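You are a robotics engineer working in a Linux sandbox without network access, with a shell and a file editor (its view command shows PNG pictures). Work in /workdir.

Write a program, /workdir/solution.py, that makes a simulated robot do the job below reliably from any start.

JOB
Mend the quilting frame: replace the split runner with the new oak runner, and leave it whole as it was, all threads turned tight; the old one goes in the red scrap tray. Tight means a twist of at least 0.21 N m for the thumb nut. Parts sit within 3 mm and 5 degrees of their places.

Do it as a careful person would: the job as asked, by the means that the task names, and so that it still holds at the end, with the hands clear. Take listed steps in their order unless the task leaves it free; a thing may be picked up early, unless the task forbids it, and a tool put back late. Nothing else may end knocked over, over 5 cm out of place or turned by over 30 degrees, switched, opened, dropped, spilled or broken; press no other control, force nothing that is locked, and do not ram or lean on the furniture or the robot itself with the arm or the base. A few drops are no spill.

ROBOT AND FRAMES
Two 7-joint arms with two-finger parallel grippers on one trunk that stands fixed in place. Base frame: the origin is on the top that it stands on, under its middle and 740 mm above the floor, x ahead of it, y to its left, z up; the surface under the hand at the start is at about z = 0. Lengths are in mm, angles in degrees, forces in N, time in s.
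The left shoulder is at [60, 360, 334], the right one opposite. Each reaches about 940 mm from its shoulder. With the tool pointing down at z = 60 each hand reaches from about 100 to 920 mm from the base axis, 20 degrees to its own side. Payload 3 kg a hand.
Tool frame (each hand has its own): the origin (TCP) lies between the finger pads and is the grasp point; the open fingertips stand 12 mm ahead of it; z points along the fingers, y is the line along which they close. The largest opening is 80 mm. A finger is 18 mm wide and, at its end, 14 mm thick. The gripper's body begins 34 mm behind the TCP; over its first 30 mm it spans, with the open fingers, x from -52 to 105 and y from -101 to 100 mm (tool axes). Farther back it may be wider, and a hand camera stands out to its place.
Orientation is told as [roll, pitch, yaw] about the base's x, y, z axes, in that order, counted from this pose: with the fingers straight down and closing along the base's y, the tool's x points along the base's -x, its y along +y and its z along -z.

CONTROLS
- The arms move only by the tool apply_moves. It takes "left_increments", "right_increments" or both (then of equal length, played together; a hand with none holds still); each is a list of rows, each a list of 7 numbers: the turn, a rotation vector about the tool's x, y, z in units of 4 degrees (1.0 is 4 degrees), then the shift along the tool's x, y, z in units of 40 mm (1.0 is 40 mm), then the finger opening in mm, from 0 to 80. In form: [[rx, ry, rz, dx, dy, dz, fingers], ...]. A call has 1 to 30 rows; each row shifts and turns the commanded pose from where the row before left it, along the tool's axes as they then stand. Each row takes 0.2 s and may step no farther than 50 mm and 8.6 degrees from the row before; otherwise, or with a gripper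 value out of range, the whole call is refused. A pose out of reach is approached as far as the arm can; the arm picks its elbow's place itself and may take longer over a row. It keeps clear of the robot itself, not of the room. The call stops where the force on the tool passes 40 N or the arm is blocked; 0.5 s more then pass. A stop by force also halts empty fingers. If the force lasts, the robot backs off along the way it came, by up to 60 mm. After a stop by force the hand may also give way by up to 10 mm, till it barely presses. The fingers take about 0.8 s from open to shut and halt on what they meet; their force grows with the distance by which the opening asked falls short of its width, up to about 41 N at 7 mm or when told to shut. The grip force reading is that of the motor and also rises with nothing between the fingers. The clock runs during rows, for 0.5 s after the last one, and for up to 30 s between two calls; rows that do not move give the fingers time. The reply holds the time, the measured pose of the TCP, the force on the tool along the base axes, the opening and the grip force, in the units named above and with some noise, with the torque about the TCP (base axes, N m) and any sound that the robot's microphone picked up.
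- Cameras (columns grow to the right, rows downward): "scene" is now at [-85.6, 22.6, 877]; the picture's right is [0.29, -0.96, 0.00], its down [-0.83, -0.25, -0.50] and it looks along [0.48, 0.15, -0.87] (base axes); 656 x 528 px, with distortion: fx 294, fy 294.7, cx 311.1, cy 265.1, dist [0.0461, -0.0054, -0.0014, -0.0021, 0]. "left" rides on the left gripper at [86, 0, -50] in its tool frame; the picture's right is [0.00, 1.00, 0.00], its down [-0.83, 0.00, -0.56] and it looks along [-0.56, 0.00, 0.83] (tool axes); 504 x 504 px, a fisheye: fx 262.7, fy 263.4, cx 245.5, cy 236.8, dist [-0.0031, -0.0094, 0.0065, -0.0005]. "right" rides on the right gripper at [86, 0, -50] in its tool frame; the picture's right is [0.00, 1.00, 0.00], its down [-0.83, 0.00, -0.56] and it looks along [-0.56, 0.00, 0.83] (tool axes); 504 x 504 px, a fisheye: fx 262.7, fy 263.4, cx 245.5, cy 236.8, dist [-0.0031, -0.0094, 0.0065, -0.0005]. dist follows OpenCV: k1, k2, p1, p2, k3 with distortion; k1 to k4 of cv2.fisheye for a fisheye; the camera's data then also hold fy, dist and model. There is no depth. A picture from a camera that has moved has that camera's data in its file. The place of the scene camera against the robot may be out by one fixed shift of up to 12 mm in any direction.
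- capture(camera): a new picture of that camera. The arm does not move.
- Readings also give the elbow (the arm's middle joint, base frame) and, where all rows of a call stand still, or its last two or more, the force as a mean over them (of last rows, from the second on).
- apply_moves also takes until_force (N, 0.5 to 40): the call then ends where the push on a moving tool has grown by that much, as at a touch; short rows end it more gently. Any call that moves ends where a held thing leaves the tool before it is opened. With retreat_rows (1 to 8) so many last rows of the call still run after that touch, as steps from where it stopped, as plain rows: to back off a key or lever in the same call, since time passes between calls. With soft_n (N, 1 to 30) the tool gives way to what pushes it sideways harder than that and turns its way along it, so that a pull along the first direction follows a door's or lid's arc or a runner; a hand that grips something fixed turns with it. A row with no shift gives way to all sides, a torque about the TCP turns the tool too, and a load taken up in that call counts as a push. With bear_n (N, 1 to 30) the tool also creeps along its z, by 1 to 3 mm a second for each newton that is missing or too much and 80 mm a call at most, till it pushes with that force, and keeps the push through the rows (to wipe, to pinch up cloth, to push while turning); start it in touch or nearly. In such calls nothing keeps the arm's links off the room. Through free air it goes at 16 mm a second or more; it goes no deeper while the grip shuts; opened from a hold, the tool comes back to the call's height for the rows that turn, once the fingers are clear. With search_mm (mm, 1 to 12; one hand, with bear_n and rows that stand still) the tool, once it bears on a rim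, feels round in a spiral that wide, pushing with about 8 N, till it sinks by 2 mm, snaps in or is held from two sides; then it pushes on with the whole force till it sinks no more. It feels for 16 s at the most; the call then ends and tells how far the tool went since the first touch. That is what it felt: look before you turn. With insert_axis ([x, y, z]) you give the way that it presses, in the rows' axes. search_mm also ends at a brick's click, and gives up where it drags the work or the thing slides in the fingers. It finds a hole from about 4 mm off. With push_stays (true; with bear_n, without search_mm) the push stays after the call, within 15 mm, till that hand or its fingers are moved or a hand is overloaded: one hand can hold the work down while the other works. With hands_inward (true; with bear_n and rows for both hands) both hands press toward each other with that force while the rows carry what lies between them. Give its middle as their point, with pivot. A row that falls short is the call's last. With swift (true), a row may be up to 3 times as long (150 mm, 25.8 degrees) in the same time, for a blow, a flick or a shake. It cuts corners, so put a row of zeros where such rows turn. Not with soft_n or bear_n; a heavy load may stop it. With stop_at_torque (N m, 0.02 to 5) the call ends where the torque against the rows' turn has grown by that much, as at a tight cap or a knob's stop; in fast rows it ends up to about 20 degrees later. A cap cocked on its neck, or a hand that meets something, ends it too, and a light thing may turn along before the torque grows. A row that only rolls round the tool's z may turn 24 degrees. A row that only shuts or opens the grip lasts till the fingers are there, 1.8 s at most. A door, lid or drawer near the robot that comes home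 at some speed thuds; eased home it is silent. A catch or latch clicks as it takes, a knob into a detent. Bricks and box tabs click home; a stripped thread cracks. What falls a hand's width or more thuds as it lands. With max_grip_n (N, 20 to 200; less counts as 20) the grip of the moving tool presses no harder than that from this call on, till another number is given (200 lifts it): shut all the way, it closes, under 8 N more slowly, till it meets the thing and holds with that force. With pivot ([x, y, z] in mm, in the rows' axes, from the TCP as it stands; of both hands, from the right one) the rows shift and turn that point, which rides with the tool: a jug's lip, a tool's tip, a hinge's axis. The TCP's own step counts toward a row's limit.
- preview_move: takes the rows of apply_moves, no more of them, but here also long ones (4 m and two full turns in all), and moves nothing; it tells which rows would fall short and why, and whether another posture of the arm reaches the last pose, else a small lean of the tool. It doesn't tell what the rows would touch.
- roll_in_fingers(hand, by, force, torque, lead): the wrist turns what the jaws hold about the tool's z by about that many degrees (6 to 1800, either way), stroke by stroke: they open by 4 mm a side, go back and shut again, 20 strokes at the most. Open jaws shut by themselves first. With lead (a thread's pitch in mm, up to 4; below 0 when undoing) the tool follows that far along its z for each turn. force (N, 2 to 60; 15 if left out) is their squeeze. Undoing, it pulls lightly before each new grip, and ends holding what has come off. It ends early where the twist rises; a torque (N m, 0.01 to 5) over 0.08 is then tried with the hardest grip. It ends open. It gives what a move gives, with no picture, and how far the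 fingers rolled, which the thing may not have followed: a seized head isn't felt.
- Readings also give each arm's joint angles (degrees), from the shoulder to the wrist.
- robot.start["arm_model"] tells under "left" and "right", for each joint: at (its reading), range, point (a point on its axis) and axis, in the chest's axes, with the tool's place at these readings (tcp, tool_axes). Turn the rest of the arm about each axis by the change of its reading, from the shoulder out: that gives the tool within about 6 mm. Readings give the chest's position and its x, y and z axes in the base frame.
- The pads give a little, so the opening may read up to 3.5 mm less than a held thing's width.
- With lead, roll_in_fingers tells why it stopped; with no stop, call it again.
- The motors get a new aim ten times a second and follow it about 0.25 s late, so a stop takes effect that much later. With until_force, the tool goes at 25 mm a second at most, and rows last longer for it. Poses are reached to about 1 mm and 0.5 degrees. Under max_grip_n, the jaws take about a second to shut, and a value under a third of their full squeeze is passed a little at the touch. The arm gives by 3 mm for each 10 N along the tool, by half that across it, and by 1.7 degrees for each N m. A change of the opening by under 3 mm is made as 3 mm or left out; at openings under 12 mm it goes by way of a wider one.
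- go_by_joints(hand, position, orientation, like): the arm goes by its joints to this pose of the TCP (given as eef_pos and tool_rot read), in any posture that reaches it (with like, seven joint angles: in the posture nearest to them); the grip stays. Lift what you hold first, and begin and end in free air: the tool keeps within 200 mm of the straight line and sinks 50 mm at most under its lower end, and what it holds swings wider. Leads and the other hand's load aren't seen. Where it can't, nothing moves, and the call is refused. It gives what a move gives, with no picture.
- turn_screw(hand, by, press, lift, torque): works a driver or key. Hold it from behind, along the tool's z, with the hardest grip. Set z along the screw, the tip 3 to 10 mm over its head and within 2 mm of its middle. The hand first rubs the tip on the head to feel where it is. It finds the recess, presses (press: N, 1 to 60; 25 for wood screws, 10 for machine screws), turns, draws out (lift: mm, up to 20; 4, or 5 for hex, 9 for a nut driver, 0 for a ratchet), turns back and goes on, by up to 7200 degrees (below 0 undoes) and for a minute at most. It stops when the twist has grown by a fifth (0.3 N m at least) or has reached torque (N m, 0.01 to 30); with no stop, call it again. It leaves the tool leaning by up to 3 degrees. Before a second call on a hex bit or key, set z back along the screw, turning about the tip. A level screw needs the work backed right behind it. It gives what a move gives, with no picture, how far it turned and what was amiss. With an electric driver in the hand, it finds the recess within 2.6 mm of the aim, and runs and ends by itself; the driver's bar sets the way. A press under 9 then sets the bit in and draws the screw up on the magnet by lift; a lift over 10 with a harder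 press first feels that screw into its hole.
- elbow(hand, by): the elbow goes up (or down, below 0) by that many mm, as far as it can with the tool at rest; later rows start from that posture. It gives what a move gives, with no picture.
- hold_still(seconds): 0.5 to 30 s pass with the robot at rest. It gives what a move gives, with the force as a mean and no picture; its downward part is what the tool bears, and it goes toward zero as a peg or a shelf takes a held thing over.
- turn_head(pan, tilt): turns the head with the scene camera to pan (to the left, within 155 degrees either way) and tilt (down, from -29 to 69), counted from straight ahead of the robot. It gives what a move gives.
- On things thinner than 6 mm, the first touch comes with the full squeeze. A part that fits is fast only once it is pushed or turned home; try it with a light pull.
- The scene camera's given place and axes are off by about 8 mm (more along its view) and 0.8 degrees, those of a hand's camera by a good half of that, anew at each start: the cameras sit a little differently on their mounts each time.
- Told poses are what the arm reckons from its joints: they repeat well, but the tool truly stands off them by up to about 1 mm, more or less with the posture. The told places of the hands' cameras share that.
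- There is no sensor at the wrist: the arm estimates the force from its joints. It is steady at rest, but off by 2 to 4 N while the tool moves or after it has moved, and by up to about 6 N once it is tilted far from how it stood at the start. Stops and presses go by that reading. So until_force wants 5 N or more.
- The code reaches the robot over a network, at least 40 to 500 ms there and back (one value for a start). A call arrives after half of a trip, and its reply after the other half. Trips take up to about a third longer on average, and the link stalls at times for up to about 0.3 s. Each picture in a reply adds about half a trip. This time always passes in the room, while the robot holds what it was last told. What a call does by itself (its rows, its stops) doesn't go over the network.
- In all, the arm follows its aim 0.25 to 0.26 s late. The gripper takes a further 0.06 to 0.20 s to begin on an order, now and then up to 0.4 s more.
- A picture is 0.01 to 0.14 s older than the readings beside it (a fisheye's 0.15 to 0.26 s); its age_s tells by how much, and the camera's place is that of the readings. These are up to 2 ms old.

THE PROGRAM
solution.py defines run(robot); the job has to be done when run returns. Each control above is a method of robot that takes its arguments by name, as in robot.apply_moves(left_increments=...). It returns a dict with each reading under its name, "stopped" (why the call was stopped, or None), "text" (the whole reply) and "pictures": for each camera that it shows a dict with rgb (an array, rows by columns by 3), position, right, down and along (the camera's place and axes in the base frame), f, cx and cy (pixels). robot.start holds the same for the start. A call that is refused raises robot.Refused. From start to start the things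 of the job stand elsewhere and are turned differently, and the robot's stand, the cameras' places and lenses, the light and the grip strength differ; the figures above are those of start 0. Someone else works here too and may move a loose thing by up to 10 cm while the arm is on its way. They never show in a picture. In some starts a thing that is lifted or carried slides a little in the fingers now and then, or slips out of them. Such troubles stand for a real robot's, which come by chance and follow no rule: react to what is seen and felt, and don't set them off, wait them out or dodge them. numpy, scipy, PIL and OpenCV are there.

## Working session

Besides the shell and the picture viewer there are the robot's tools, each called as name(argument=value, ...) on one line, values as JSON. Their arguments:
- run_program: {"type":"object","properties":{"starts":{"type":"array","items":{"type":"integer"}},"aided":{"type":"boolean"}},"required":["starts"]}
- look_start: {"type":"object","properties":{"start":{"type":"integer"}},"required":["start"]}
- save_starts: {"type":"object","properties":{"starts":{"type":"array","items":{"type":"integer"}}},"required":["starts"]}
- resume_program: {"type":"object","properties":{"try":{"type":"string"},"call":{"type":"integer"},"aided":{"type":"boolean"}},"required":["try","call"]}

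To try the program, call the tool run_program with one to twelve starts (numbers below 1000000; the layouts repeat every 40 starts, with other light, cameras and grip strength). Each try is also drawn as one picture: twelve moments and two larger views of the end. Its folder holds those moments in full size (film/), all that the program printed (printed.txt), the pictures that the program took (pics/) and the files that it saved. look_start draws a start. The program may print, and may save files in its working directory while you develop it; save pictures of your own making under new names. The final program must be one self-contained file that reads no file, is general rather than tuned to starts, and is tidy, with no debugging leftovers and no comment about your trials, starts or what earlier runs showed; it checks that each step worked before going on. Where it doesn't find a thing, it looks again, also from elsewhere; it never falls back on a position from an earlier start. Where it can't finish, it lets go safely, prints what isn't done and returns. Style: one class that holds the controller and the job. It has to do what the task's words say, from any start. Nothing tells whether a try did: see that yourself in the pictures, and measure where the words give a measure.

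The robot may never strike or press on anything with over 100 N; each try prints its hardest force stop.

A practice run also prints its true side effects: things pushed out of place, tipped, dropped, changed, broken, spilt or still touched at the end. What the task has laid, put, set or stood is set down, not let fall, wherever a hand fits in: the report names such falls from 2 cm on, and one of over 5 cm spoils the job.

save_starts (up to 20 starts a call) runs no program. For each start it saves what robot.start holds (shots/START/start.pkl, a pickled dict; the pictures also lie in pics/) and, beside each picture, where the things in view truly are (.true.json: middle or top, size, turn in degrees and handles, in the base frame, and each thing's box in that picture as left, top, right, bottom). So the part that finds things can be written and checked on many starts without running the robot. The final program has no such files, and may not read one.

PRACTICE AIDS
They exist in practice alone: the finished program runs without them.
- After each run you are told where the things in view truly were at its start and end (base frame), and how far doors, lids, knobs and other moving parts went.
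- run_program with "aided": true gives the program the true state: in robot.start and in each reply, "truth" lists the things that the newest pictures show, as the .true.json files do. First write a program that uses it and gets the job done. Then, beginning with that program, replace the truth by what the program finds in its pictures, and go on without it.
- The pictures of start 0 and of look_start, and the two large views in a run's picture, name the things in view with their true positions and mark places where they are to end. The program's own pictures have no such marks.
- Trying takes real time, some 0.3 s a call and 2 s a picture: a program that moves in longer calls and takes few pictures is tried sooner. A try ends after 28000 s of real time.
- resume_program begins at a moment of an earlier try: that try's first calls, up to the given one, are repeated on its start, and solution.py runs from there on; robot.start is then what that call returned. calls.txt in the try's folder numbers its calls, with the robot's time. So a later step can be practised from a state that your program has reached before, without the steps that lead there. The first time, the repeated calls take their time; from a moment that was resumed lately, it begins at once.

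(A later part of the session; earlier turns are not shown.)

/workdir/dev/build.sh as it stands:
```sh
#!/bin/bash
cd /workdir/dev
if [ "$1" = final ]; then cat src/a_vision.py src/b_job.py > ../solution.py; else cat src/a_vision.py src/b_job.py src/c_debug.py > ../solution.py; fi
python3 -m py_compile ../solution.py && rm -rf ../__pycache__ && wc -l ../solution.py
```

```bash
cd /workdir/dev; sed -n 851,1270p src/b_job.py; cat src/c_debug.py
```

```text
        for _ in range(8):
            hand = choice.hand
            self.ready(hand)
            place, tool = self.where(thing), self.tool(hand)
            if apart(tool, choice.tool) > 25 or abs(wrap(heading(tool) - heading(choice.tool))) > 15:
                self.travel(hand, choice.tool)
            self.pause(hand, OPEN)
            over = choice.tool[2, 3] + (50 if choice.tool[2, 3] > 90 else 60)
            near = self.tool(hand)[2, 3] < over + 10
            found = self.locate(self.look(hand), thing)
            if found is None and thing.mounted:
                self.sight_frame()
            elif found is None and (thing.fallen or thing.form.roll):
                self.find_lost(thing)
            elif found is None:
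                self.sight(thing)
            if found is None or apart(found, place) > 8 or (
                    not thing.form.round and abs(wrap(heading(found) - heading(place))) > 4):
                self.lift(hand)
                choice = choose()
                if choice.cost > AWKWARD and apart(self.where(thing), place) > 8:
                    raise RuntimeError(f'{thing.name} has been moved to an awkward place')
                continue
            if thing.form.round:
                found = pose(*found[:3, 3], heading(choice.tool))
            choice.tool, choice.found = found @ np.linalg.inv(choice.grip), found
            if not near:
                self.glide(hand, raised(choice.tool, over))
                continue
            above = pose(z=thing.form.height + 17 + choice.grip[2, 3]) @ choice.tool
            roomy = choice.cost < AWKWARD / 2 and not thing.fallen
            if roomy or self.glide(hand, above, 3.0, until_force=10.0):
                self.settle(hand, above)
                if self.touch_down(hand, choice.tool[2, 3], 8.0) < choice.tool[2, 3] + 2:
                    return choice
            self.lift(hand)
            if not thing.mounted:
                self.barred.append((hand, choice.tool))
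                choice = choose()
        raise RuntimeError(f'the fingers could not be brought round {thing.name}')

    def get_at(self, thing, target=None):
        """Brings the fingers round a part so as to suit its target, after moving what is in the way."""
        def choose(stand=None, gone=()):
            obstacles = self.obstacles([thing, *gone] + [self.tray] * (target == 'tray'), stand)
            goals = [] if target is None or thing.form.roll else self.goals(thing, target, stand)
            return self.best_grip(thing, self.where(thing, stand), goals, obstacles)

        def strain(stand):
            cost = choose(stand).cost
            return cost if cost < 2 * AWKWARD else 5 * AWKWARD

        for other in self.nuts + self.stretchers + [self.new]:
            lies = other is not thing and not (other.mounted or other.lost)
            if lies and choose().cost > max(AWKWARD, choose(gone=[other]).cost + AWKWARD / 2):
                if self.best_grip(other, other.pose, [], self.obstacles([other])).cost < AWKWARD:
                    self.transfer(other, 'spot')
        if choose().cost > AWKWARD and not thing.fallen:
            self.make_room(strain)
        return self.approach(thing, choose)

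    def take(self, thing, target):
        """Picks a part up, off the frame or the table, for a target. Gives the hand that holds it."""
        if thing.lost:
            self.find_lost(thing)
        if target == 'spot':
            self.keep_spot(thing)
        choice = self.get_at(thing, target)
        hand = choice.hand
        if thing.mounted and thing.form is NUT:
            self.unscrew(hand, thing)
            thing.grip = pose(z=self.where(thing)[2, 3] - self.tool(hand)[2, 3])
        else:
            self.pause(hand, 0, max_grip_n=FULL)
            thing.grip = np.linalg.inv(self.tool(hand)) @ choice.found
        loose, on_table = not thing.mounted, not (thing.mounted or thing.fallen)
        self.held[hand], thing.mounted, thing.fallen = thing, False, False
        self.look(hand)
        if loose and not thing.form.round:
            self.trace(hand, self.way_out(hand), until_force=12.0)
        bottom = carry(self.tool(hand) @ thing.grip, footprint(thing.form))[:, 2].min()
        height, load = (12, 8.0) if on_table else (max(12, STUD_TOP + 6 - bottom), 4.5)
        self.draw_off(hand, pose(z=height) @ self.tool(hand), load)
        self.lift(hand)
        return hand

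    def way_out(self, hand):
        """The poses through which a hand best draws the bar that it has gripped from under what lies over it."""
        thing = self.held[hand]
        half, hold = thing.form.half, np.linalg.inv(thing.grip)
        points = np.array(list(product(np.linspace(-1, 1, 25), SIDES, (0, 2)))) * (half + [7, 0, 0])
        points = np.vstack([carry(thing.grip, points), HAND_POINTS])
        options = []
        for side, tilt, way in product(SIDES, (0, 8, 16, 24), range(0, 161, 20)):
            end = self.tool(hand) @ thing.grip @ pose(-side * half[0])
            path = [end @ pose(pitch=-side * tilt * share) @ pose(side * (half[0] + way * share)) @ hold
                    for share in np.linspace(0, 1, 8)]
            swept = np.vstack([carry(tool, points) for tool in path + [pose(z=z) @ path[-1] for z in range(9, 73, 9)]])
            depth = max(0, -5 - swept[:, 2].min(), depth_in(self.surroundings(thing), swept, -1.5).max())
            options.append((depth + way / 100 + tilt / 20, path if way or tilt else []))
        return min(options, key=lambda option: option[0])[1]

    def draw_off(self, hand, target, load=4.5):
        """Lifts the held part clear; sets it back and lets go if it is heavier than load and the frame came along."""
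        thing, start = self.held[hand], self.tool(hand)
        self.glide(hand, target, 5.0)
        if self.state[hand + '_contact_force'][2] < -load and not self.see_frame(self.look(hand), 10):
            self.glide(hand, start, 3.0, until_force=15.0)
            self.let_go(hand, 0)
            if thing.form is NUT and apart(thing.pose, self.stand @ thing.seat) < 5:
                thing.mounted, thing.seat = True, raised(thing.seat, STRETCHER_TOP + 3)
            thing.lost = not thing.mounted
            raise RuntimeError(f'{thing.name} clung to the frame')

    def lay_down(self, hand, target):
        """Sets the held part down on its spot or in the tray."""
        thing = self.held[hand]
        if target == 'tray':
            self.peek(hand, target, lambda view: self.see_loose(view, self.tray))
        else:
            self.keep_spot(thing)
        goal = self.best_goal(hand, thing.grip, self.goals(thing, target), self.obstacles([thing, self.tray]))[1]
        self.shunned.append(goal[:2, 3])
        self.travel(hand, goal @ np.linalg.inv(thing.grip))
        self.look(hand)
        tool = goal @ np.linalg.inv(thing.grip)
        self.glide(hand, raised(tool, self.tool(hand)[2, 3]))
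        self.rise(hand, tool[2, 3] + 12 - self.tool(hand)[2, 3], 5.0, until_force=12.0)
        height = self.touch_down(hand, tool[2, 3] - 6) - tool[2, 3]
        if height > 3:
            self.look(hand)
            tool = goal @ np.linalg.inv(thing.grip)
            height = self.touch_down(hand, tool[2, 3] - 6, 9.0) - tool[2, 3]
        if not -4.5 < height < 3:
            self.lift(hand)
            raise RuntimeError(f'there was no bare ground under {thing.name}')
        self.shunned.pop()
        self.let_go(hand, goal[2, 3])
        self.rise(hand, 60)
        thing.fallen, thing.spot = target == 'tray', None
        if not self.see_loose(self.look(hand), thing, 40) or apart(thing.pose, goal) > 15:
            thing.lost = True
            self.find_lost(thing)
            if target == 'tray' and np.any(np.abs(difference(goal, thing.pose)[:3]) > [25, 30, 4]):
                raise RuntimeError(f'{thing.name} does not lie in the tray')

    def peek(self, hand, target, see):
        """Looks past the held part at where it is to go, till that is seen where the hand expects it."""
        thing = self.held[hand]
        back, height = (50, TRAVEL + 40) if target == 'tray' else (0, TRAVEL)
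        for attempt in range(6):
            obstacles = self.obstacles([thing, self.tray])
            goal = self.best_goal(hand, thing.grip, self.goals(thing, target), obstacles)[1]
            above = levelled(goal @ np.linalg.inv(thing.grip), height + 20 * attempt)
            stops = [above @ pose(-back, s * (0 if thing.form is NUT else 120)) for s in SIDES]
            stops.sort(key=lambda stop: self.strain(hand, stop, obstacles) + apart(stop, self.stand) / 50)
            self.travel(hand, stops[0])
            view = self.look(hand)
            if see(view) and min(apart(goal, other) for other, _ in self.goals(thing, target)) < 15:
                return view
        raise RuntimeError(f'the place for {thing.name} was not found')

    def enter(self, hand, goal, mouth):
        """Lowers the held part, level, past a height at which a stud may catch it; in circles if it is caught."""
        thing = self.held[hand]
        for radius in (0, 1.6, 2.4):
            above = raised(goal, mouth + 4) @ np.linalg.inv(thing.grip)
            self.settle(hand, above)
            if radius:
                self.touch_down(hand, above[2, 3] - 3)
                self.circle_down(hand, 4.0, radius)
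            self.touch_down(hand, above[2, 3] - 9, 8.0)
            self.look(hand)
            if carry(self.tool(hand) @ thing.grip, 0.8 * footprint(thing.form))[:, 2].max() < mouth - 2.5:
                return True
        return False

    def put_on(self, hand):
        """Lowers the held part over its stud or studs, lets go and checks that it sits."""
        thing = self.held[hand]
        stand = self.studs(self.peek(hand, 'seat', self.see_frame))
        goal = self.best_goal(hand, thing.grip, self.goals(thing, 'seat', stand), self.obstacles([thing]))[1]

        def tool_at(height):
            return raised(goal, stand[2, 3] + height) @ np.linalg.inv(thing.grip)

        if thing.form is not NUT:
            self.glide(hand, tool_at(STUD_TOP + 24))
        self.glide(hand, tool_at(STUD_TOP + 4), 12.0)
        if not self.see_frame(self.look(hand)) or apart(self.stand, stand) > 2:
            raise RuntimeError('the frame has moved')
        mouths = [STUD_TOP] if thing.form is NUT else [STUD_TOP, STRETCHER_TOP]
        entered = all(self.enter(hand, goal, stand[2, 3] + mouth) for mouth in mouths)
        home = tool_at(thing.seat[2, 3])[2, 3]
        if not entered or all(self.touch_down(hand, home - 5, force) > home + 2 for force in (5.0, 8.0)):
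            self.look(hand)
            self.draw_off(hand, tool_at(STUD_TOP + 6))
            raise RuntimeError(f'{thing.name} did not go onto the studs')
        self.let_go(hand, goal[2, 3])
        thing.mounted, thing.spot = True, None
        if not self.seen_sitting(hand, thing):
            thing.mounted, thing.lost = False, True
            raise RuntimeError(f'{thing.name} does not sit in its place')

    def seen_sitting(self, hand, thing):
        """Lifts the hand off a part and checks its seat, by a second view if the first leaves doubt."""
        self.pause(hand, OPEN)
        self.lift(hand)
        view = self.look(hand)
        if self.see_frame(view) and self.sits(view, thing):
            return True
        view = self.overlook(self.where(thing)[:2, 3], TRAVEL + 30, heading(self.tool(hand)) + np.array([90, -90]))
        return self.see_frame(view) and self.sits(view, thing)

    def pass_over(self, giver):
        """Gives a part that is upside down to the other hand, which faces this one and so has it upright."""
        thing, taker = self.held[giver], OTHER[giver]
        form, (x, y, z) = thing.form, thing.grip[:3, 3]
        self.ready(taker)
        for hand in HANDS:
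            self.rest(hand)
        self.pause(taker, OPEN + 10)
        offer = pose(*MEETING, roll=90 * HANDS[giver]) @ pose(yaw=45 * form.round)
        beside = pose(x if form.round else np.copysign(max(abs(x), 35), x), y, z + form.height - form.depth)
        beside = beside @ pose(roll=180) @ pose(yaw=90 * form.round)
        if not (self.by_joints(giver, offer, FACING) and self.by_joints(taker, offer @ beside @ pose(z=90), FACING)):
            raise RuntimeError('the hands could not be brought to face each other')
        try:
            self.settle(taker, self.tool(giver) @ beside @ pose(z=30))
            if not self.glide(taker, self.tool(giver) @ beside, 3.0, until_force=10.0):
                raise RuntimeError(f'the other hand could not be brought round {thing.name}')
            self.pause(taker, 0, max_grip_n=FULL)
            if abs(self.state[taker + '_grip_width'] - 2 * form.half[1]) > 4.5:
                self.pause(taker, OPEN + 10)
                raise RuntimeError(f'the other hand did not get hold of {thing.name}')
            upright = np.linalg.inv(self.tool(taker)) @ self.tool(giver) @ thing.grip @ pose(z=form.height, roll=180)
            thing.grip = pose(*upright[:3, 3]) if form.round else upright
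            thing.form, thing.looks, self.held[giver], self.held[taker] = thing.forms[0], None, None, thing
            self.pause(giver, OPEN + 10)
        finally:
            for hand in (giver, taker):
                self.shift(hand, [0, 0, 90, 0, 0, 0], 10.0)
        return taker

    def set_upright(self, hand):
        """Turns the held part, which came to rest the wrong way up, and leaves it on a spot."""
        thing = self.held[hand]
        if thing.form.roll == 180:
            self.lay_down(self.pass_over(hand), 'spot')
            return
        self.lay_down(hand, 'spot')
        hand = self.get_at(thing).hand
        start, across = self.tool(hand), OPEN / 2 - 1 - thing.form.half[1]
        for way, height in ((0, 0), (9, 10), (25, 14)):
            self.glide(hand, pose(*(across + way) * thing.pose[:2, 1], height) @ start, 3.0, until_force=10.0)
        self.find_lost(thing)

    def transfer(self, thing, target):
        """Brings a part to its 'spot', its 'seat' or the 'tray'; by way of a spot if that takes both hands."""
        hand = next((hand for hand in HANDS if self.held[hand] is thing), None) or self.take(thing, target)
        for _ in range(3):
            if thing.form.roll:
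                self.set_upright(hand)
                hand = self.take(thing, target)
        if thing.form.roll and target != 'tray':
            raise RuntimeError(f'{thing.name} could not be set upright')
        if target != 'spot':
            obstacles = self.obstacles([thing, self.tray])
            cost, goal = self.best_goal(hand, thing.grip, self.goals(thing, target), obstacles)
            by_its_end = abs(thing.grip[0, 3]) > OFF_CENTRE
            if by_its_end or cost > AWKWARD and self.best_grip(thing, goal, [], obstacles).hand != hand:
                self.lay_down(hand, 'spot')
                hand = self.take(thing, target)
        if target == 'seat':
            self.put_on(hand)
        else:
            self.lay_down(hand, target)

    # ------------------------------------------------------------ threads

    def turns(self, angle, climb, opening):
        """The steps that turn the hand about its own axis and lift it, by whole tenths of a mm."""
        count = max(1, int(np.ceil(abs(angle) / 25 - 0.02)))
        climbs = np.diff(np.round(np.linspace(0, climb, count + 1), 1))
        return [[0, 0, step, 0, 0, angle / count, opening] for step in climbs]

    def stroke(self, hand, nut, angle, squeeze):
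        """Lets go of a nut, winds the wrist back, shuts on it again and turns it, anticlockwise seen from above."""
        wrist = self.state[hand + '_joint angles'][6]
        room = WRIST[1] - wrist if angle * HANDS[hand] < 0 else wrist - WRIST[0]
        back = np.sign(angle) * np.clip(30 * np.ceil((abs(angle) - room) / 30), 0, STROKE - max(-20, room))
        start = nut.seat[2, 3]
        end = np.clip(start + PITCH * angle / 360, STRETCHER_TOP, THREAD_TOP)
        sag = (self.stand[2, 3] + start + 16 - self.tool(hand)[2, 3]) / 2
        steps = [[0] * 6 + [AJAR]] + self.turns(-back, sag, AJAR) + [[0] * 6 + [AJAR], [0] * 6 + [0]]
        if not self.play(hand, steps + self.turns(angle, end - start, 0), swift=True, max_grip_n=squeeze):
            self.pause(hand, OPEN)
            self.lift(hand)
            raise RuntimeError(f'the hand was stopped while it turned {nut.name}')
        nut.seat = raised(nut.seat, end)

    def unscrew(self, hand, nut):
        """Turns the nut between the fingers off its thread, with a turn to spare, and keeps hold of it."""
        for _ in range(int(np.ceil(((THREAD_TOP - nut.seat[2, 3]) / PITCH + 1) * 360 / STROKE))):
            self.stroke(hand, nut, STROKE, FULL)
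        if self.see_mounted(self.look(hand), nut, (2, 2, 1, 0.1, 0.1, 1)).score < 0.4:
            self.pause(hand, OPEN)
            self.lift(hand)
            nut.seat = raised(nut.seat, STRETCHER_TOP)
            raise RuntimeError(f'{nut.name} has not come up its thread')

    def held_twist(self, hand):
        """Opens the fingers and gives the twist that they had on the nut."""
        self.pause(hand)
        loaded = self.state[hand + '_ft_torque'][2]
        self.pause(hand, AJAR)
        return loaded - self.state[hand + '_ft_torque'][2]

    def tighten(self, nut):
        """Runs a nut down its stud, and turns it on in short strokes till it is felt to hold the twist."""
        hand = self.get_at(nut).hand
        while nut.seat[2, 3] > STRETCHER_TOP:
            left = (nut.seat[2, 3] - STRETCHER_TOP) / PITCH * 360
            self.stroke(hand, nut, -min(STROKE, left + 20), LIGHT)
        for count, (angle, squeeze) in enumerate([(8, FIRM)] * 8 + ([(90, LIGHT)] + [(8, FULL)] * 4) * 5):
            self.stroke(hand, nut, -angle, squeeze)
            twist = self.held_twist(hand)
            tight = twist >= np.interp(count, (7, 22), TIGHT)
            if tight:
                break
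        if not self.seen_sitting(hand, nut) or not tight:
            raise RuntimeError(f'{nut.name} did not come tight')
        print(f'{nut.name} holds {twist:.2f} N m')

    # ------------------------------------------------------------ the job

    def slide(self, axis, distance):
        """Slides the whole frame along one of its own axes, held by the middle of a bar, and notes how far."""
        bar = self.best_slide(self.stand, axis, distance).bar

        def choose():
            choice = self.best_slide(self.stand, axis, distance)
            choice.tool = self.stand @ bar.seat @ np.linalg.inv(choice.grip)
            return choice

        hand = self.approach(bar, choose).hand
        self.pause(hand, 0, max_grip_n=FULL)
        start, way = self.tool(hand), self.stand[:3, axis]
        self.glide(hand, pose(*(distance * way)) @ start, 7.0)
        gone = (self.tool(hand)[:3, 3] - start[:3, 3]) @ way
        self.stand = pose(*(gone * way)) @ self.stand
        if self.slid and self.slid[-1][0] == axis:
            gone += self.slid.pop()[1]
        if abs(gone) > 10:
            self.slid.append((axis, gone))
        self.pause(hand, OPEN)
        self.sight_frame()

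    def make_room(self, strain):
        for axis, distance in self.plan_slides(strain):
            self.slide(axis, distance)

    def prepare(self):
        """Finds everything, slides the frame to where the hands can get at it, and keeps spots for its parts."""
        self.find_frame()
        self.ready(self.vantage(self.stand[:2, 3], 230, range(0, 360, 90))[0])
        self.survey()
        self.make_room(self.job_strain)
        if self.slid:
            self.survey()
        for thing in self.stretchers + self.nuts:
            self.keep_spot(thing)

    def slide_back(self):
        for axis, distance in self.slid[::-1]:
            self.slide(axis, -distance)
        if self.slid:
            raise RuntimeError('the frame did not slide all the way back')

    def steps(self):
        """The job as a list of (what is to be done, method, its arguments)."""
        steps = [('find the work', self.prepare, ())]
        steps += [(f'take {thing.name} off', self.transfer, (thing, 'spot')) for thing in self.nuts + self.stretchers]
        steps += [('put the split runner in the scrap tray', self.transfer, (self.split, 'tray'))]
        steps += [(f'put {bar.name} on', self.transfer, (bar, 'seat')) for bar in [self.new] + self.stretchers]
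        for nut in self.nuts:
            steps += [(f'put {nut.name} on', self.transfer, (nut, 'seat')), (f'tighten {nut.name}', self.tighten, (nut,))]
        return steps + [('leave the frame where it stood', self.slide_back, ())]

    def attempt(self, method, *arguments, times=10):
        """Does a step, again if it goes wrong; a search of the whole table counts for five. Tells if it was done."""
        while times > 0:
            try:
                method(*arguments)
                return True
            except (RuntimeError, LookupError, self.robot.Refused) as trouble:
                print(f'Setback: {trouble}.')
                times -= 5 if isinstance(trouble, LookupError) else 1
        return False

    def work(self):
        steps = self.steps()
        while steps and self.attempt(steps[0][1], *steps[0][2]):
            steps.pop(0)
        for hand in HANDS:
            if self.held[hand] is not None:
                self.attempt(self.lay_down, hand, 'spot', times=3)
        for hand in HANDS:
            self.attempt(self.rest, hand, times=2)
        print('Not done: ' + '; '.join(step[0] for step in steps) + '.' if steps else 'The frame is mended.')


def run(robot):
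    FrameMender(robot).work()


# ======== debug wrapper (development only)
import pickle as _pk, traceback as _tb, time as _tm
np.set_printoptions(precision=2, suppress=True, linewidth=220)
_LOG = dict(calls=[], looks=[])
_depth = [0]
_TR = []
_print = print
def print(*a):
    _TR.append(' '.join(map(str, a)))
    if a and isinstance(a[0], str) and (a[0].startswith(('Setback', 'Not done', 'The frame', 'Traceback')) or ' holds ' in a[0]):
        _seen[a[0]] = _seen.get(a[0], 0) + 1
        if _seen[a[0]] <= 2 or a[0].startswith('Not'): _print(a[0][:200] if not a[0].startswith('Trace') else a[0][-900:])
_seen = {}
def _p(T): return 'None' if T is None else '(%.1f %.1f %.1f y%.1f)' % (*T[:3, 3], heading(T))
def _s(a):
    if isinstance(a, np.ndarray) and a.shape == (4, 4): return _p(a)
    if isinstance(a, SimpleNamespace):
        if hasattr(a, 'name'): return a.name
        if hasattr(a, 'image'): return 'view'
        if hasattr(a, 'score'): return 'fit%s s%.2f n%.0f d%.2f' % (_p(a.pose), a.score, a.support, a.doubt[:2].max())
        if hasattr(a, 'cost'): return '%s %s c%.1f' % (a.hand, _p(a.tool), a.cost)
        return 'ns'
    if isinstance(a, (float, np.floating)): return '%.2f' % a
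    if isinstance(a, (list, tuple)): return '[' + ','.join(_s(x) for x in a[:4]) + ']'
    if callable(a): return 'f'
    return str(a)
def _wrap(name, extra=None, enter=False):
    old = getattr(FrameMender, name)
    def new(self, *a, **k):
        pre = '%7.1f #%-4d' % (self.state['time_s'], len(_LOG['calls'])) + ' ' * _depth[0]
        if enter: print(pre + '>' + name, *[_s(x) for x in a])
        _depth[0] += 1
        try: r = old(self, *a, **k)
        finally: _depth[0] -= 1
        pre = '%7.1f #%-4d' % (self.state['time_s'], len(_LOG['calls'])) + ' ' * _depth[0]
        print(pre + name, *([] if enter else [_s(x) for x in a if not isinstance(x, list)]), '->', _s(r), extra(self, r, *a) if extra else '')
        return r
    setattr(FrameMender, name, new)
def _hand(self, r, h, *a): return '%s F%s w%.1f' % (_p(self.tool(h)), self.state[h + '_contact_force'], self.state[h + '_grip_width'])
for _n in 'transfer calibrate sight survey slide put_on lay_down take tighten pass_over set_upright sight_frame'.split(): _wrap(_n, enter=True)
_wrap('find_lost', lambda s, r, t: 'LOST r%d %s' % (t.form.roll, _p(t.pose)), enter=True)
_wrap('way_out', lambda s, r, h: 'OUT %s' % (difference(r[0] @ s.held[h].grip, r[-1] @ s.held[h].grip) if r else None))
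for _n in 'recognise see_mounted sits plan_slides see_loose redness held_twist'.split(): _wrap(_n)
_wrap('see_frame', lambda s, r, *a: _p(s.stand))
_wrap('studs', lambda s, r, *a: difference(s.stand, r))
_wrap('keep_spot', lambda s, r, t, *a: _p(t.spot))
_wrap('follow', lambda s, r, v, t: '%s looks %s' % (difference(pose(yaw=round(heading(t.grip) / 180) * 180), t.grip), difference(pose(yaw=round(heading(t.looks) / 180) * 180), t.looks)))
_wrap('settle', lambda s, r, h, t: difference(s.tool(h), t))
_wrap('see_leaflet', lambda s, r, *a: _p(s.leaflet)); _wrap('circle_down', _hand); _wrap('draw_off', lambda s, r, h, *a: _hand(s, r, h)); _wrap('enter', lambda s, r, h, *a: 'top %.1f' % carry(s.tool(h) @ s.held[h].grip, 0.8 * footprint(s.held[h].form))[:, 2].max())
_wrap('touch_down', _hand); _wrap('unscrew', _hand); _wrap('let_go', _hand)
_wrap('stroke', lambda s, r, h, *a: _hand(s, r, h) + ' g%.0f T%.2f q%.0f' % (s.state[h + '_grasp_force'], s.state[h + '_ft_torque'][2], s.state[h + '_joint angles'][6]))
_oc = FrameMender.call
def _call(self, name, **k):
    try: r = _oc(self, name, **k)
    except Exception as e:
        print('REFUSED', name, {a: b for a, b in k.items() if 'incr' not in a}, e); raise
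    d = dict(r)
    if d.get('pictures'): d['pictures'] = {c: {**p, 'rgb': cv2.imencode('.png', p['rgb'])[1]} for c, p in d['pictures'].items()}
    snap = dict(stand=self.stand, corr=dict(self.correction), mount=dict(self.mount), maps=None,
                parts=[{a: b for a, b in vars(t).items() if a != 'form'} for t in self.parts]) if name == 'capture' else None
    _LOG['calls'].append((name, k, d, snap))
    snd = [l for l in r.get('text', '').split('\n') if 'sound' in l.lower() or 'heard' in l.lower()]
    if (r.get('stopped') and 'until_force' not in k) or snd: print('%7.1f #%-4d  !!' % (self.state['time_s'], len(_LOG['calls'])), name, r.get('stopped'), snd)
    return r
FrameMender.call = _call
def run(robot):
    _LOG['start'] = dict(robot.start); m = FrameMender(robot)
    try: m.work()
    except Exception: print(_tb.format_exc())
    _LOG['maps'] = None if m.maps is None else vars(m.maps)
    _pk.dump(_LOG, open('log.pkl', 'wb'))
    print('END', m.state['time_s'], 'calls', len(_LOG['calls']), 'corr', m.correction)
    open('trace.txt', 'w').write('\n'.join(_TR) + '\n')
```

```bash
cd /workdir/dev; cp -r src src_v7; ./build.sh
```

```text
1767 ../solution.py
```

run_program(starts=[132,133,134,135,136,137,138,139,140,141,142,143])

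```text
start 132: the program ran to its end; ended at 1458 s after 874 calls; force stops 0; side effects: none; picture: runs/020_start132/film.png
truly, at the start (base frame, mm): frame stand middle [266.0, -59.0, 48.0], turned 35.0 degrees; oak runner middle [221.0, 5.0, 59.0], turned 35.0 degrees; oak runner middle [596.0, 9.0, 9.0], turned 96.0 degrees; frame stretcher middle [163.0, -130.0, 75.0], turned 125.0 degrees; frame stretcher middle [369.0, 12.0, 75.0], turned 125.0 degrees; thumb nut middle [207.0, -194.0, 90.0], turned 35.0 degrees; thumb nut middle [119.0, -66.0, 90.0], turned 35.0 degrees; thumb nut middle [413.0, -52.0, 90.0], turned 35.0 degrees; thumb nut middle [324.0, 76.0, 90.0], turned 35.0 degrees; split runner middle [310.0, -123.0, 59.0], turned 35.0 degrees; scrap tray top [704.0, 27.0, 4.0], turned -1.0 degrees; quilting frame leaflet middle [655.0, 330.0, 133.0], turned 4.0 degrees; red scrap tray middle [704.0, 27.0, 11.0], turned -1.0 degrees
truly, at the end (base frame, mm): frame stand middle [264.0, -60.0, 48.0], turned 34.0 degrees; oak runner middle [220.0, 5.0, 59.0], turned 34.0 degrees; oak runner middle [308.0, -125.0, 59.0], turned 34.0 degrees; frame stretcher middle [161.0, -130.0, 75.0], turned 124.0 degrees; frame stretcher middle [367.0, 11.0, 75.0], turned 124.0 degrees; thumb nut middle [205.0, -195.0, 90.0], turned 50.0 degrees; thumb nut middle [117.0, -66.0, 90.0], turned -150.0 degrees; thumb nut middle [412.0, -54.0, 90.0], turned -172.0 degrees; thumb nut middle [324.0, 75.0, 90.0], turned 86.0 degrees; split runner middle [702.0, 29.0, 13.0], turned 89.0 degrees; scrap tray top [704.0, 27.0, 4.0], turned -1.0 degrees
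thumb nut 1 holds 0.35 N m
thumb nut 2 holds 0.34 N m
thumb nut 3 holds 0.29 N m
thumb nut 4 holds 0.37 N m
The frame is mended.

start 133: the program ran to its end; ended at 1408 s after 887 calls; force stops 0; side effects: none; picture: runs/020_start133/film.png
truly, at the start (base frame, mm): frame stand middle [317.0, -82.0, 48.0], turned 16.0 degrees; oak runner middle [296.0, -7.0, 59.0], turned 16.0 degrees; oak runner middle [581.0, 18.0, 9.0], turned 95.0 degrees; frame stretcher middle [197.0, -116.0, 75.0], turned 106.0 degrees; frame stretcher middle [438.0, -47.0, 75.0], turned 106.0 degrees; thumb nut middle [219.0, -191.0, 90.0], turned 16.0 degrees; thumb nut middle [176.0, -41.0, 90.0], turned 16.0 degrees; thumb nut middle [459.0, -122.0, 90.0], turned 16.0 degrees; thumb nut middle [416.0, 28.0, 90.0], turned 16.0 degrees; split runner middle [339.0, -157.0, 59.0], turned 16.0 degrees; scrap tray top [700.0, 26.0, 4.0], turned -8.0 degrees; quilting frame leaflet middle [662.0, 319.0, 133.0], turned 0.0 degrees; red scrap tray middle [700.0, 26.0, 11.0], turned -8.0 degrees; blue doll quilt middle [988.0, 148.0, 22.0], its own corners [[986.0, 59.0, 3.0], [923.0, 177.0, 3.0], [1006.0, 267.0, 9.0], [976.0, 141.0, 72.0]], 27% lying open
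truly, at the end (base frame, mm): frame stand middle [315.0, -82.0, 48.0], turned 15.0 degrees; oak runner middle [295.0, -7.0, 59.0], turned 15.0 degrees; oak runner middle [336.0, -158.0, 59.0], turned 15.0 degrees; frame stretcher middle [195.0, -115.0, 75.0], turned 105.0 degrees; frame stretcher middle [436.0, -50.0, 75.0], turned 105.0 degrees; thumb nut middle [215.0, -190.0, 90.0], turned -54.0 degrees; thumb nut middle [174.0, -40.0, 90.0], turned 101.0 degrees; thumb nut middle [457.0, -125.0, 90.0], turned -157.0 degrees; thumb nut middle [416.0, 26.0, 90.0], turned 82.0 degrees; split runner middle [698.0, 29.0, 13.0], turned 83.0 degrees; scrap tray top [700.0, 26.0, 4.0], turned -8.0 degrees
thumb nut 1 holds 0.26 N m
thumb nut 2 holds 0.28 N m
thumb nut 3 holds 0.28 N m
thumb nut 4 holds 0.32 N m
The frame is mended.

start 134: the program ran to its end; ended at 1342 s after 811 calls; force stops 0; side effects: none; picture: runs/020_start134/film.png
truly, at the start (base frame, mm): frame stand middle [333.0, -44.0, 48.0], turned -71.0 degrees; oak runner middle [407.0, -19.0, 59.0], turned -71.0 degrees; oak runner middle [568.0, 29.0, 9.0], turned 89.0 degrees; frame stretcher middle [293.0, 75.0, 75.0], turned 19.0 degrees; frame stretcher middle [373.0, -162.0, 75.0], turned 19.0 degrees; thumb nut middle [219.0, 50.0, 90.0], turned -71.0 degrees; thumb nut middle [367.0, 100.0, 90.0], turned -71.0 degrees; thumb nut middle [299.0, -187.0, 90.0], turned -71.0 degrees; thumb nut middle [447.0, -137.0, 90.0], turned -71.0 degrees; split runner middle [259.0, -69.0, 59.0], turned -71.0 degrees; scrap tray top [696.0, 22.0, 4.0], turned 8.0 degrees; quilting frame leaflet middle [671.0, 320.0, 133.0], turned 2.0 degrees; red scrap tray middle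 [696.0, 22.0, 11.0], turned 8.0 degrees
truly, at the end (base frame, mm): frame stand middle [330.0, -42.0, 48.0], turned -72.0 degrees; oak runner middle [404.0, -18.0, 59.0], turned -72.0 degrees; oak runner middle [256.0, -65.0, 59.0], turned 108.0 degrees; frame stretcher middle [291.0, 77.0, 75.0], turned 18.0 degrees; frame stretcher middle [368.0, -160.0, 75.0], turned 18.0 degrees; thumb nut middle [217.0, 53.0, 90.0], turned -46.0 degrees; thumb nut middle [366.0, 101.0, 90.0], turned -81.0 degrees; thumb nut middle [294.0, -185.0, 90.0], turned -28.0 degrees; thumb nut middle [443.0, -137.0, 90.0], turned 23.0 degrees; split runner middle [693.0, 25.0, 13.0], turned -82.0 degrees; scrap tray top [696.0, 22.0, 4.0], turned 8.0 degrees
thumb nut 1 holds 0.28 N m
thumb nut 2 holds 0.37 N m
thumb nut 3 holds 0.32 N m
thumb nut 4 holds 0.29 N m
The frame is mended.

start 135: the program ran to its end; ended at 1519 s after 935 calls; force stops 0; side effects: none; picture: runs/020_start135/film.png
truly, at the start (base frame, mm): frame stand middle [320.0, -106.0, 48.0], turned 22.0 degrees; oak runner middle [291.0, -34.0, 59.0], turned 22.0 degrees; oak runner middle [577.0, 24.0, 9.0], turned 70.0 degrees; frame stretcher middle [204.0, -153.0, 75.0], turned 112.0 degrees; frame stretcher middle [436.0, -60.0, 75.0], turned 112.0 degrees; thumb nut middle [233.0, -225.0, 90.0], turned 22.0 degrees; thumb nut middle [175.0, -80.0, 90.0], turned 22.0 degrees; thumb nut middle [465.0, -132.0, 90.0], turned 22.0 degrees; thumb nut middle [407.0, 12.0, 90.0], turned 22.0 degrees; split runner middle [349.0, -179.0, 59.0], turned 22.0 degrees; scrap tray top [716.0, 21.0, 4.0], turned -2.0 degrees; quilting frame leaflet middle [658.0, 323.0, 133.0], turned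 3.0 degrees; red scrap tray middle [716.0, 21.0, 11.0], turned -2.0 degrees
truly, at the end (base frame, mm): frame stand middle [320.0, -106.0, 48.0], turned 22.0 degrees; oak runner middle [291.0, -34.0, 59.0], turned 22.0 degrees; oak runner middle [349.0, -179.0, 59.0], turned 22.0 degrees; frame stretcher middle [204.0, -153.0, 75.0], turned 112.0 degrees; frame stretcher middle [436.0, -60.0, 75.0], turned 112.0 degrees; thumb nut middle [232.0, -225.0, 90.0], turned 93.0 degrees; thumb nut middle [175.0, -80.0, 90.0], turned -31.0 degrees; thumb nut middle [465.0, -133.0, 90.0], turned -141.0 degrees; thumb nut middle [407.0, 12.0, 90.0], turned 83.0 degrees; split runner middle [715.0, 24.0, 13.0], turned 88.0 degrees; scrap tray top [716.0, 21.0, 4.0], turned -2.0 degrees
thumb nut 1 holds 0.27 N m
thumb nut 2 holds 0.30 N m
thumb nut 3 holds 0.31 N m
thumb nut 4 holds 0.37 N m
The frame is mended.

start 136: the program ran to its end; ended at 1914 s after 1146 calls; force stops 0; side effects: none; picture: runs/020_start136/film.png
truly, at the start (base frame, mm): frame stand middle [253.0, -29.0, 48.0], turned 19.0 degrees; oak runner middle [227.0, 45.0, 59.0], turned 19.0 degrees; oak runner middle [478.0, 22.0, 9.0], turned 84.0 degrees; frame stretcher middle [135.0, -70.0, 75.0], turned 109.0 degrees; frame stretcher middle [371.0, 12.0, 75.0], turned 109.0 degrees; thumb nut middle [160.0, -144.0, 90.0], turned 19.0 degrees; thumb nut middle [109.0, 4.0, 90.0], turned 19.0 degrees; thumb nut middle [396.0, -62.0, 90.0], turned 19.0 degrees; thumb nut middle [345.0, 85.0, 90.0], turned 19.0 degrees; split runner middle [278.0, -103.0, 59.0], turned 19.0 degrees; scrap tray top [593.0, 31.0, 4.0], turned 4.0 degrees; quilting frame leaflet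 middle [580.0, 329.0, 133.0], turned 2.0 degrees; red scrap tray middle [593.0, 31.0, 11.0], turned 4.0 degrees; blue doll quilt middle [888.0, 148.0, 22.0], its own corners [[886.0, 60.0, 3.0], [823.0, 177.0, 3.0], [906.0, 267.0, 9.0], [875.0, 142.0, 72.0]], 27% lying open
truly, at the end (base frame, mm): frame stand middle [252.0, -29.0, 48.0], turned 18.0 degrees; oak runner middle [227.0, 46.0, 59.0], turned 18.0 degrees; oak runner middle [276.0, -103.0, 59.0], turned 18.0 degrees; frame stretcher middle [133.0, -68.0, 75.0], turned 109.0 degrees; frame stretcher middle [371.0, 11.0, 75.0], turned 109.0 degrees; thumb nut middle [158.0, -142.0, 90.0], turned 99.0 degrees; thumb nut middle [109.0, 6.0, 90.0], turned 27.0 degrees; thumb nut middle [395.0, -63.0, 90.0], turned 136.0 degrees; thumb nut middle [346.0, 85.0, 90.0], turned 45.0 degrees; split runner middle [594.0, 34.0, 13.0], turned 94.0 degrees; scrap tray top [593.0, 31.0, 4.0], turned 4.0 degrees
Setback: thumb nut 3 slipped out of the fingers.
thumb nut 1 holds 0.34 N m
thumb nut 2 holds 0.36 N m
thumb nut 3 holds 0.34 N m
thumb nut 4 holds 0.36 N m
The frame is mended.

start 137: the program ran to its end; ended at 1287 s after 786 calls; force stops 0; side effects: none; picture: runs/020_start137/film.png
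truly, at the start (base frame, mm): frame stand middle [303.0, 25.0, 48.0], turned -8.0 degrees; oak runner middle [314.0, 102.0, 59.0], turned -8.0 degrees; oak runner middle [394.0, 350.0, 9.0], turned 135.0 degrees; frame stretcher middle [179.0, 43.0, 75.0], turned 82.0 degrees; frame stretcher middle [427.0, 7.0, 75.0], turned 82.0 degrees; thumb nut middle [168.0, -35.0, 90.0], turned -8.0 degrees; thumb nut middle [190.0, 120.0, 90.0], turned -8.0 degrees; thumb nut middle [415.0, -70.0, 90.0], turned -8.0 degrees; thumb nut middle [438.0, 84.0, 90.0], turned -8.0 degrees; split runner middle [292.0, -52.0, 59.0], turned -8.0 degrees; scrap tray top [469.0, 442.0, 4.0], turned 42.0 degrees; red scrap tray middle [469.0, 442.0, 11.0], turned 42.0 degrees; quilting frame leaflet middle [248.0, 634.0, 133.0], turned 46.0 degrees; blue doll quilt middle [594.0, 732.0, 22.0], its own corners [[656.0, 669.0, 3.0], [528.0, 707.0, 3.0], [523.0, 829.0, 9.0], [590.0, 719.0, 72.0]], 27% lying open
truly, at the end (base frame, mm): frame stand middle [301.0, 26.0, 48.0], turned -8.0 degrees; oak runner middle [312.0, 103.0, 59.0], turned -8.0 degrees; oak runner middle [289.0, -51.0, 59.0], turned -8.0 degrees; frame stretcher middle [177.0, 44.0, 75.0], turned 82.0 degrees; frame stretcher middle [425.0, 8.0, 75.0], turned 82.0 degrees; thumb nut middle [166.0, -33.0, 90.0], turned 52.0 degrees; thumb nut middle [188.0, 121.0, 90.0], turned 48.0 degrees; thumb nut middle [413.0, -70.0, 90.0], turned -127.0 degrees; thumb nut middle [436.0, 84.0, 90.0], turned -110.0 degrees; split runner middle [472.0, 443.0, 13.0], turned 132.0 degrees; scrap tray top [469.0, 442.0, 4.0], turned 42.0 degrees
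Setback: thumb nut 4 slipped out of the fingers.
thumb nut 1 holds 0.29 N m
thumb nut 2 holds 0.39 N m
thumb nut 3 holds 0.35 N m
thumb nut 4 holds 0.32 N m
The frame is mended.

start 138: the program ran to its end; ended at 1653 s after 869 calls; force stops 0; side effects: none; picture: runs/020_start138/film.png
truly, at the start (base frame, mm): frame stand middle [407.0, 375.0, 48.0], turned -49.0 degrees; oak runner middle [466.0, 426.0, 59.0], turned -49.0 degrees; oak runner middle [356.0, -43.0, 9.0], turned -12.0 degrees; frame stretcher middle [325.0, 470.0, 75.0], turned 41.0 degrees; frame stretcher middle [489.0, 281.0, 75.0], turned 41.0 degrees; thumb nut middle [266.0, 418.0, 90.0], turned -49.0 degrees; thumb nut middle [384.0, 521.0, 90.0], turned -49.0 degrees; thumb nut middle [430.0, 230.0, 90.0], turned -49.0 degrees; thumb nut middle [548.0, 332.0, 90.0], turned -49.0 degrees; split runner middle [348.0, 324.0, 59.0], turned -49.0 degrees; scrap tray top [373.0, -167.0, 4.0], turned -91.0 degrees; quilting frame leaflet middle [673.0, -99.0, 133.0], turned -93.0 degrees; red scrap tray middle [373.0, -167.0, 11.0], turned -91.0 degrees; red doll quilt middle [474.0, 724.0, 19.0], its own corners [[468.0, 718.0, 3.0], [554.0, 779.0, 14.0], [522.0, 641.0, 30.0], [394.0, 636.0, 3.0]], 34% lying open
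truly, at the end (base frame, mm): frame stand middle [408.0, 377.0, 48.0], turned -50.0 degrees; oak runner middle [469.0, 426.0, 59.0], turned -50.0 degrees; oak runner middle [348.0, 327.0, 59.0], turned 130.0 degrees; frame stretcher middle [329.0, 472.0, 75.0], turned 40.0 degrees; frame stretcher middle [489.0, 280.0, 75.0], turned 40.0 degrees; thumb nut middle [269.0, 423.0, 90.0], turned -154.0 degrees; thumb nut middle [389.0, 523.0, 90.0], turned -79.0 degrees; thumb nut middle [428.0, 231.0, 90.0], turned -159.0 degrees; thumb nut middle [548.0, 330.0, 90.0], turned 38.0 degrees; split runner middle [373.0, -167.0, 13.0], turned 179.0 degrees; scrap tray top [373.0, -167.0, 4.0], turned -91.0 degrees
thumb nut 1 holds 0.36 N m
thumb nut 2 holds 0.29 N m
thumb nut 3 holds 0.34 N m
thumb nut 4 holds 0.27 N m
The frame is mended.

start 139: the program ran to its end; ended at 1430 s after 815 calls; force stops 0; side effects: none; picture: runs/020_start139/film.png
truly, at the start (base frame, mm): frame stand middle [278.0, 79.0, 48.0], turned 52.0 degrees; oak runner middle [216.0, 127.0, 59.0], turned 52.0 degrees; oak runner middle [444.0, 299.0, 9.0], turned 137.0 degrees; frame stretcher middle [201.0, -19.0, 75.0], turned 142.0 degrees; frame stretcher middle [354.0, 178.0, 75.0], turned 142.0 degrees; thumb nut middle [262.0, -67.0, 90.0], turned 52.0 degrees; thumb nut middle [139.0, 29.0, 90.0], turned 52.0 degrees; thumb nut middle [416.0, 130.0, 90.0], turned 52.0 degrees; thumb nut middle [293.0, 226.0, 90.0], turned 52.0 degrees; split runner middle [339.0, 31.0, 59.0], turned 52.0 degrees; scrap tray top [511.0, 418.0, 4.0], turned 44.0 degrees; quilting frame leaflet middle [292.0, 605.0, 133.0], turned 44.0 degrees; red scrap tray middle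 [511.0, 418.0, 11.0], turned 44.0 degrees
truly, at the end (base frame, mm): frame stand middle [279.0, 80.0, 48.0], turned 51.0 degrees; oak runner middle [218.0, 128.0, 59.0], turned 51.0 degrees; oak runner middle [340.0, 30.0, 59.0], turned 51.0 degrees; frame stretcher middle [201.0, -18.0, 75.0], turned 141.0 degrees; frame stretcher middle [358.0, 178.0, 75.0], turned 141.0 degrees; thumb nut middle [262.0, -67.0, 90.0], turned 2.0 degrees; thumb nut middle [140.0, 31.0, 90.0], turned 41.0 degrees; thumb nut middle [418.0, 128.0, 90.0], turned -95.0 degrees; thumb nut middle [297.0, 226.0, 90.0], turned -156.0 degrees; split runner middle [510.0, 416.0, 13.0], turned -46.0 degrees; scrap tray top [511.0, 418.0, 4.0], turned 44.0 degrees
thumb nut 1 holds 0.29 N m
thumb nut 2 holds 0.32 N m
thumb nut 3 holds 0.30 N m
thumb nut 4 holds 0.30 N m
The frame is mended.

start 140: the program ran to its end; ended at 2066 s after 1018 calls; force stops 0; side effects: none; picture: runs/020_start140/film.png
truly, at the start (base frame, mm): frame stand middle [378.0, 375.0, 48.0], turned -57.0 degrees; oak runner middle [444.0, 417.0, 59.0], turned -57.0 degrees; oak runner middle [342.0, -28.0, 9.0], turned 1.0 degrees; frame stretcher middle [311.0, 480.0, 75.0], turned 33.0 degrees; frame stretcher middle [446.0, 270.0, 75.0], turned 33.0 degrees; thumb nut middle [245.0, 438.0, 90.0], turned -57.0 degrees; thumb nut middle [376.0, 522.0, 90.0], turned -57.0 degrees; thumb nut middle [381.0, 227.0, 90.0], turned -57.0 degrees; thumb nut middle [512.0, 312.0, 90.0], turned -57.0 degrees; split runner middle [313.0, 332.0, 59.0], turned -57.0 degrees; scrap tray top [388.0, -165.0, 4.0], turned -88.0 degrees; quilting frame leaflet middle [688.0, -112.0, 133.0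], turned -90.0 degrees; red doll quilt middle [474.0, 724.0, 19.0], its own corners [[468.0, 718.0, 3.0], [554.0, 779.0, 14.0], [522.0, 641.0, 30.0], [394.0, 636.0, 3.0]], 34% lying open; red scrap tray middle [388.0, -165.0, 11.0], turned -88.0 degrees
truly, at the end (base frame, mm): frame stand middle [379.0, 376.0, 48.0], turned -59.0 degrees; oak runner middle [446.0, 417.0, 59.0], turned -59.0 degrees; oak runner middle [312.0, 336.0, 59.0], turned 121.0 degrees; frame stretcher middle [315.0, 483.0, 75.0], turned 31.0 degrees; frame stretcher middle [445.0, 270.0, 75.0], turned 31.0 degrees; thumb nut middle [247.0, 442.0, 90.0], turned 93.0 degrees; thumb nut middle [381.0, 523.0, 90.0], turned 49.0 degrees; thumb nut middle [378.0, 229.0, 90.0], turned -98.0 degrees; thumb nut middle [511.0, 310.0, 90.0], turned 22.0 degrees; split runner middle [385.0, -162.0, 13.0], turned -178.0 degrees; scrap tray top [388.0, -165.0, 4.0], turned -88.0 degrees
Setback: thumb nut 3 slipped out of the fingers.
thumb nut 1 holds 0.40 N m
Setback: thumb nut 2 did not come tight.
thumb nut 2 holds 0.28 N m
thumb nut 3 holds 0.43 N m
thumb nut 4 holds 0.33 N m
The frame is mended.

start 141: the program ran to its end; ended at 1578 s after 927 calls; force stops 0; side effects: none; picture: runs/020_start141/film.png
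truly, at the start (base frame, mm): frame stand middle [248.0, 93.0, 48.0], turned 54.0 degrees; oak runner middle [185.0, 139.0, 59.0], turned 54.0 degrees; oak runner middle [437.0, 385.0, 9.0], turned 127.0 degrees; frame stretcher middle [174.0, -8.0, 75.0], turned 144.0 degrees; frame stretcher middle [322.0, 194.0, 75.0], turned 144.0 degrees; thumb nut middle [237.0, -54.0, 90.0], turned 54.0 degrees; thumb nut middle [111.0, 38.0, 90.0], turned 54.0 degrees; thumb nut middle [385.0, 148.0, 90.0], turned 54.0 degrees; thumb nut middle [259.0, 240.0, 90.0], turned 54.0 degrees; split runner middle [311.0, 47.0, 59.0], turned 54.0 degrees; scrap tray top [522.0, 482.0, 4.0], turned 35.0 degrees; red scrap tray middle [522.0, 482.0, 11.0], turned 35.0 degrees; quilting frame leaflet middle [272.0, 659.0, 133.0], turned 44.0 degrees
truly, at the end (base frame, mm): frame stand middle [246.0, 92.0, 48.0], turned 53.0 degrees; oak runner middle [183.0, 138.0, 59.0], turned 53.0 degrees; oak runner middle [308.0, 45.0, 59.0], turned -127.0 degrees; frame stretcher middle [171.0, -9.0, 75.0], turned 143.0 degrees; frame stretcher middle [321.0, 191.0, 75.0], turned 143.0 degrees; thumb nut middle [233.0, -55.0, 90.0], turned 16.0 degrees; thumb nut middle [108.0, 38.0, 90.0], turned -110.0 degrees; thumb nut middle [383.0, 145.0, 90.0], turned -157.0 degrees; thumb nut middle [258.0, 238.0, 90.0], turned 46.0 degrees; split runner middle [522.0, 478.0, 13.0], turned 124.0 degrees; scrap tray top [522.0, 482.0, 4.0], turned 35.0 degrees
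Setback: new runner slipped out of the fingers.
thumb nut 1 holds 0.38 N m
thumb nut 2 holds 0.35 N m
thumb nut 3 holds 0.32 N m
thumb nut 4 holds 0.39 N m
The frame is mended.

start 142: the program ran to its end; ended at 2318 s after 983 calls; force stops 0; side effects: none; picture: runs/020_start142/film.png
truly, at the start (base frame, mm): frame stand middle [272.0, 13.0, 48.0], turned 5.0 degrees; oak runner middle [265.0, 91.0, 59.0], turned 5.0 degrees; oak runner middle [583.0, 15.0, 9.0], turned 91.0 degrees; frame stretcher middle [148.0, 2.0, 75.0], turned 95.0 degrees; frame stretcher middle [397.0, 25.0, 75.0], turned 95.0 degrees; thumb nut middle [155.0, -76.0, 90.0], turned 5.0 degrees; thumb nut middle [141.0, 79.0, 90.0], turned 5.0 degrees; thumb nut middle [404.0, -52.0, 90.0], turned 5.0 degrees; thumb nut middle [389.0, 103.0, 90.0], turned 5.0 degrees; split runner middle [280.0, -64.0, 59.0], turned 5.0 degrees; scrap tray top [693.0, 26.0, 4.0], turned 8.0 degrees; quilting frame leaflet middle [655.0, 327.0, 133.0], turned -3.0 degrees; red scrap tray middle [693.0, 26.0, 11.0], turned 8.0 degrees
truly, at the end (base frame, mm): frame stand middle [272.0, 14.0, 48.0], turned 5.0 degrees; oak runner middle [265.0, 91.0, 59.0], turned 5.0 degrees; oak runner middle [280.0, -63.0, 59.0], turned -175.0 degrees; frame stretcher middle [148.0, 2.0, 75.0], turned 95.0 degrees; frame stretcher middle [397.0, 25.0, 75.0], turned -85.0 degrees; thumb nut middle [292.0, -208.0, 8.0], turned -159.0 degrees; thumb nut middle [316.0, -202.0, 15.0], turned 74.0 degrees; thumb nut middle [404.0, -52.0, 90.0], turned -177.0 degrees; thumb nut middle [390.0, 103.0, 90.0], turned -21.0 degrees; split runner middle [690.0, 29.0, 13.0], turned -82.0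 degrees; scrap tray top [693.0, 26.0, 4.0], turned 8.0 degrees
Setback: stretcher 1 slipped out of the fingers.
Setback: stretcher 1 slipped out of the fingers.
thumb nut 1 holds 0.31 N m
thumb nut 2 holds 0.40 N m
Setback: thumb nut 3 slipped out of the fingers.
Setback: thumb nut 3 slipped out of the fingers.
Setback: thumb nut 3 was not found.
Setback: thumb nut 3 was not found.
Not done: put thumb nut 3 on; tighten thumb nut 3; put thumb nut 4 on; tighten thumb nut 4; leave the frame where it stood.

start 143: the program ran to its end; ended at 1425 s after 836 calls; force stops 0; side effects: none; picture: runs/020_start143/film.png
truly, at the start (base frame, mm): frame stand middle [313.0, -146.0, 48.0], turned 46.0 degrees; oak runner middle [256.0, -92.0, 59.0], turned 46.0 degrees; oak runner middle [585.0, 29.0, 9.0], turned 106.0 degrees; frame stretcher middle [226.0, -237.0, 75.0], turned 136.0 degrees; frame stretcher middle [399.0, -56.0, 75.0], turned 136.0 degrees; thumb nut middle [282.0, -291.0, 90.0], turned 46.0 degrees; thumb nut middle [170.0, -183.0, 90.0], turned 46.0 degrees; thumb nut middle [455.0, -110.0, 90.0], turned 46.0 degrees; thumb nut middle [343.0, -2.0, 90.0], turned 46.0 degrees; split runner middle [369.0, -200.0, 59.0], turned 46.0 degrees; scrap tray top [712.0, 21.0, 4.0], turned -2.0 degrees; quilting frame leaflet middle [661.0, 320.0, 133.0], turned 1.0 degrees; red scrap tray middle [712.0, 21.0, 11.0], turned -2.0 degrees
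truly, at the end (base frame, mm): frame stand middle [311.0, -146.0, 48.0], turned 45.0 degrees; oak runner middle [255.0, -91.0, 59.0], turned 45.0 degrees; oak runner middle [366.0, -201.0, 59.0], turned 45.0 degrees; frame stretcher middle [223.0, -235.0, 75.0], turned 136.0 degrees; frame stretcher middle [399.0, -57.0, 75.0], turned 135.0 degrees; thumb nut middle [278.0, -290.0, 90.0], turned 85.0 degrees; thumb nut middle [167.0, -180.0, 90.0], turned 15.0 degrees; thumb nut middle [454.0, -112.0, 90.0], turned -82.0 degrees; thumb nut middle [343.0, -2.0, 90.0], turned -180.0 degrees; split runner middle [708.0, 18.0, 13.0], turned 88.0 degrees; scrap tray top [712.0, 21.0, 4.0], turned -2.0 degrees
Setback: new runner slipped out of the fingers.
thumb nut 1 holds 0.40 N m
thumb nut 2 holds 0.43 N m
thumb nut 3 holds 0.41 N m
thumb nut 4 holds 0.38 N m
The frame is mended.
```

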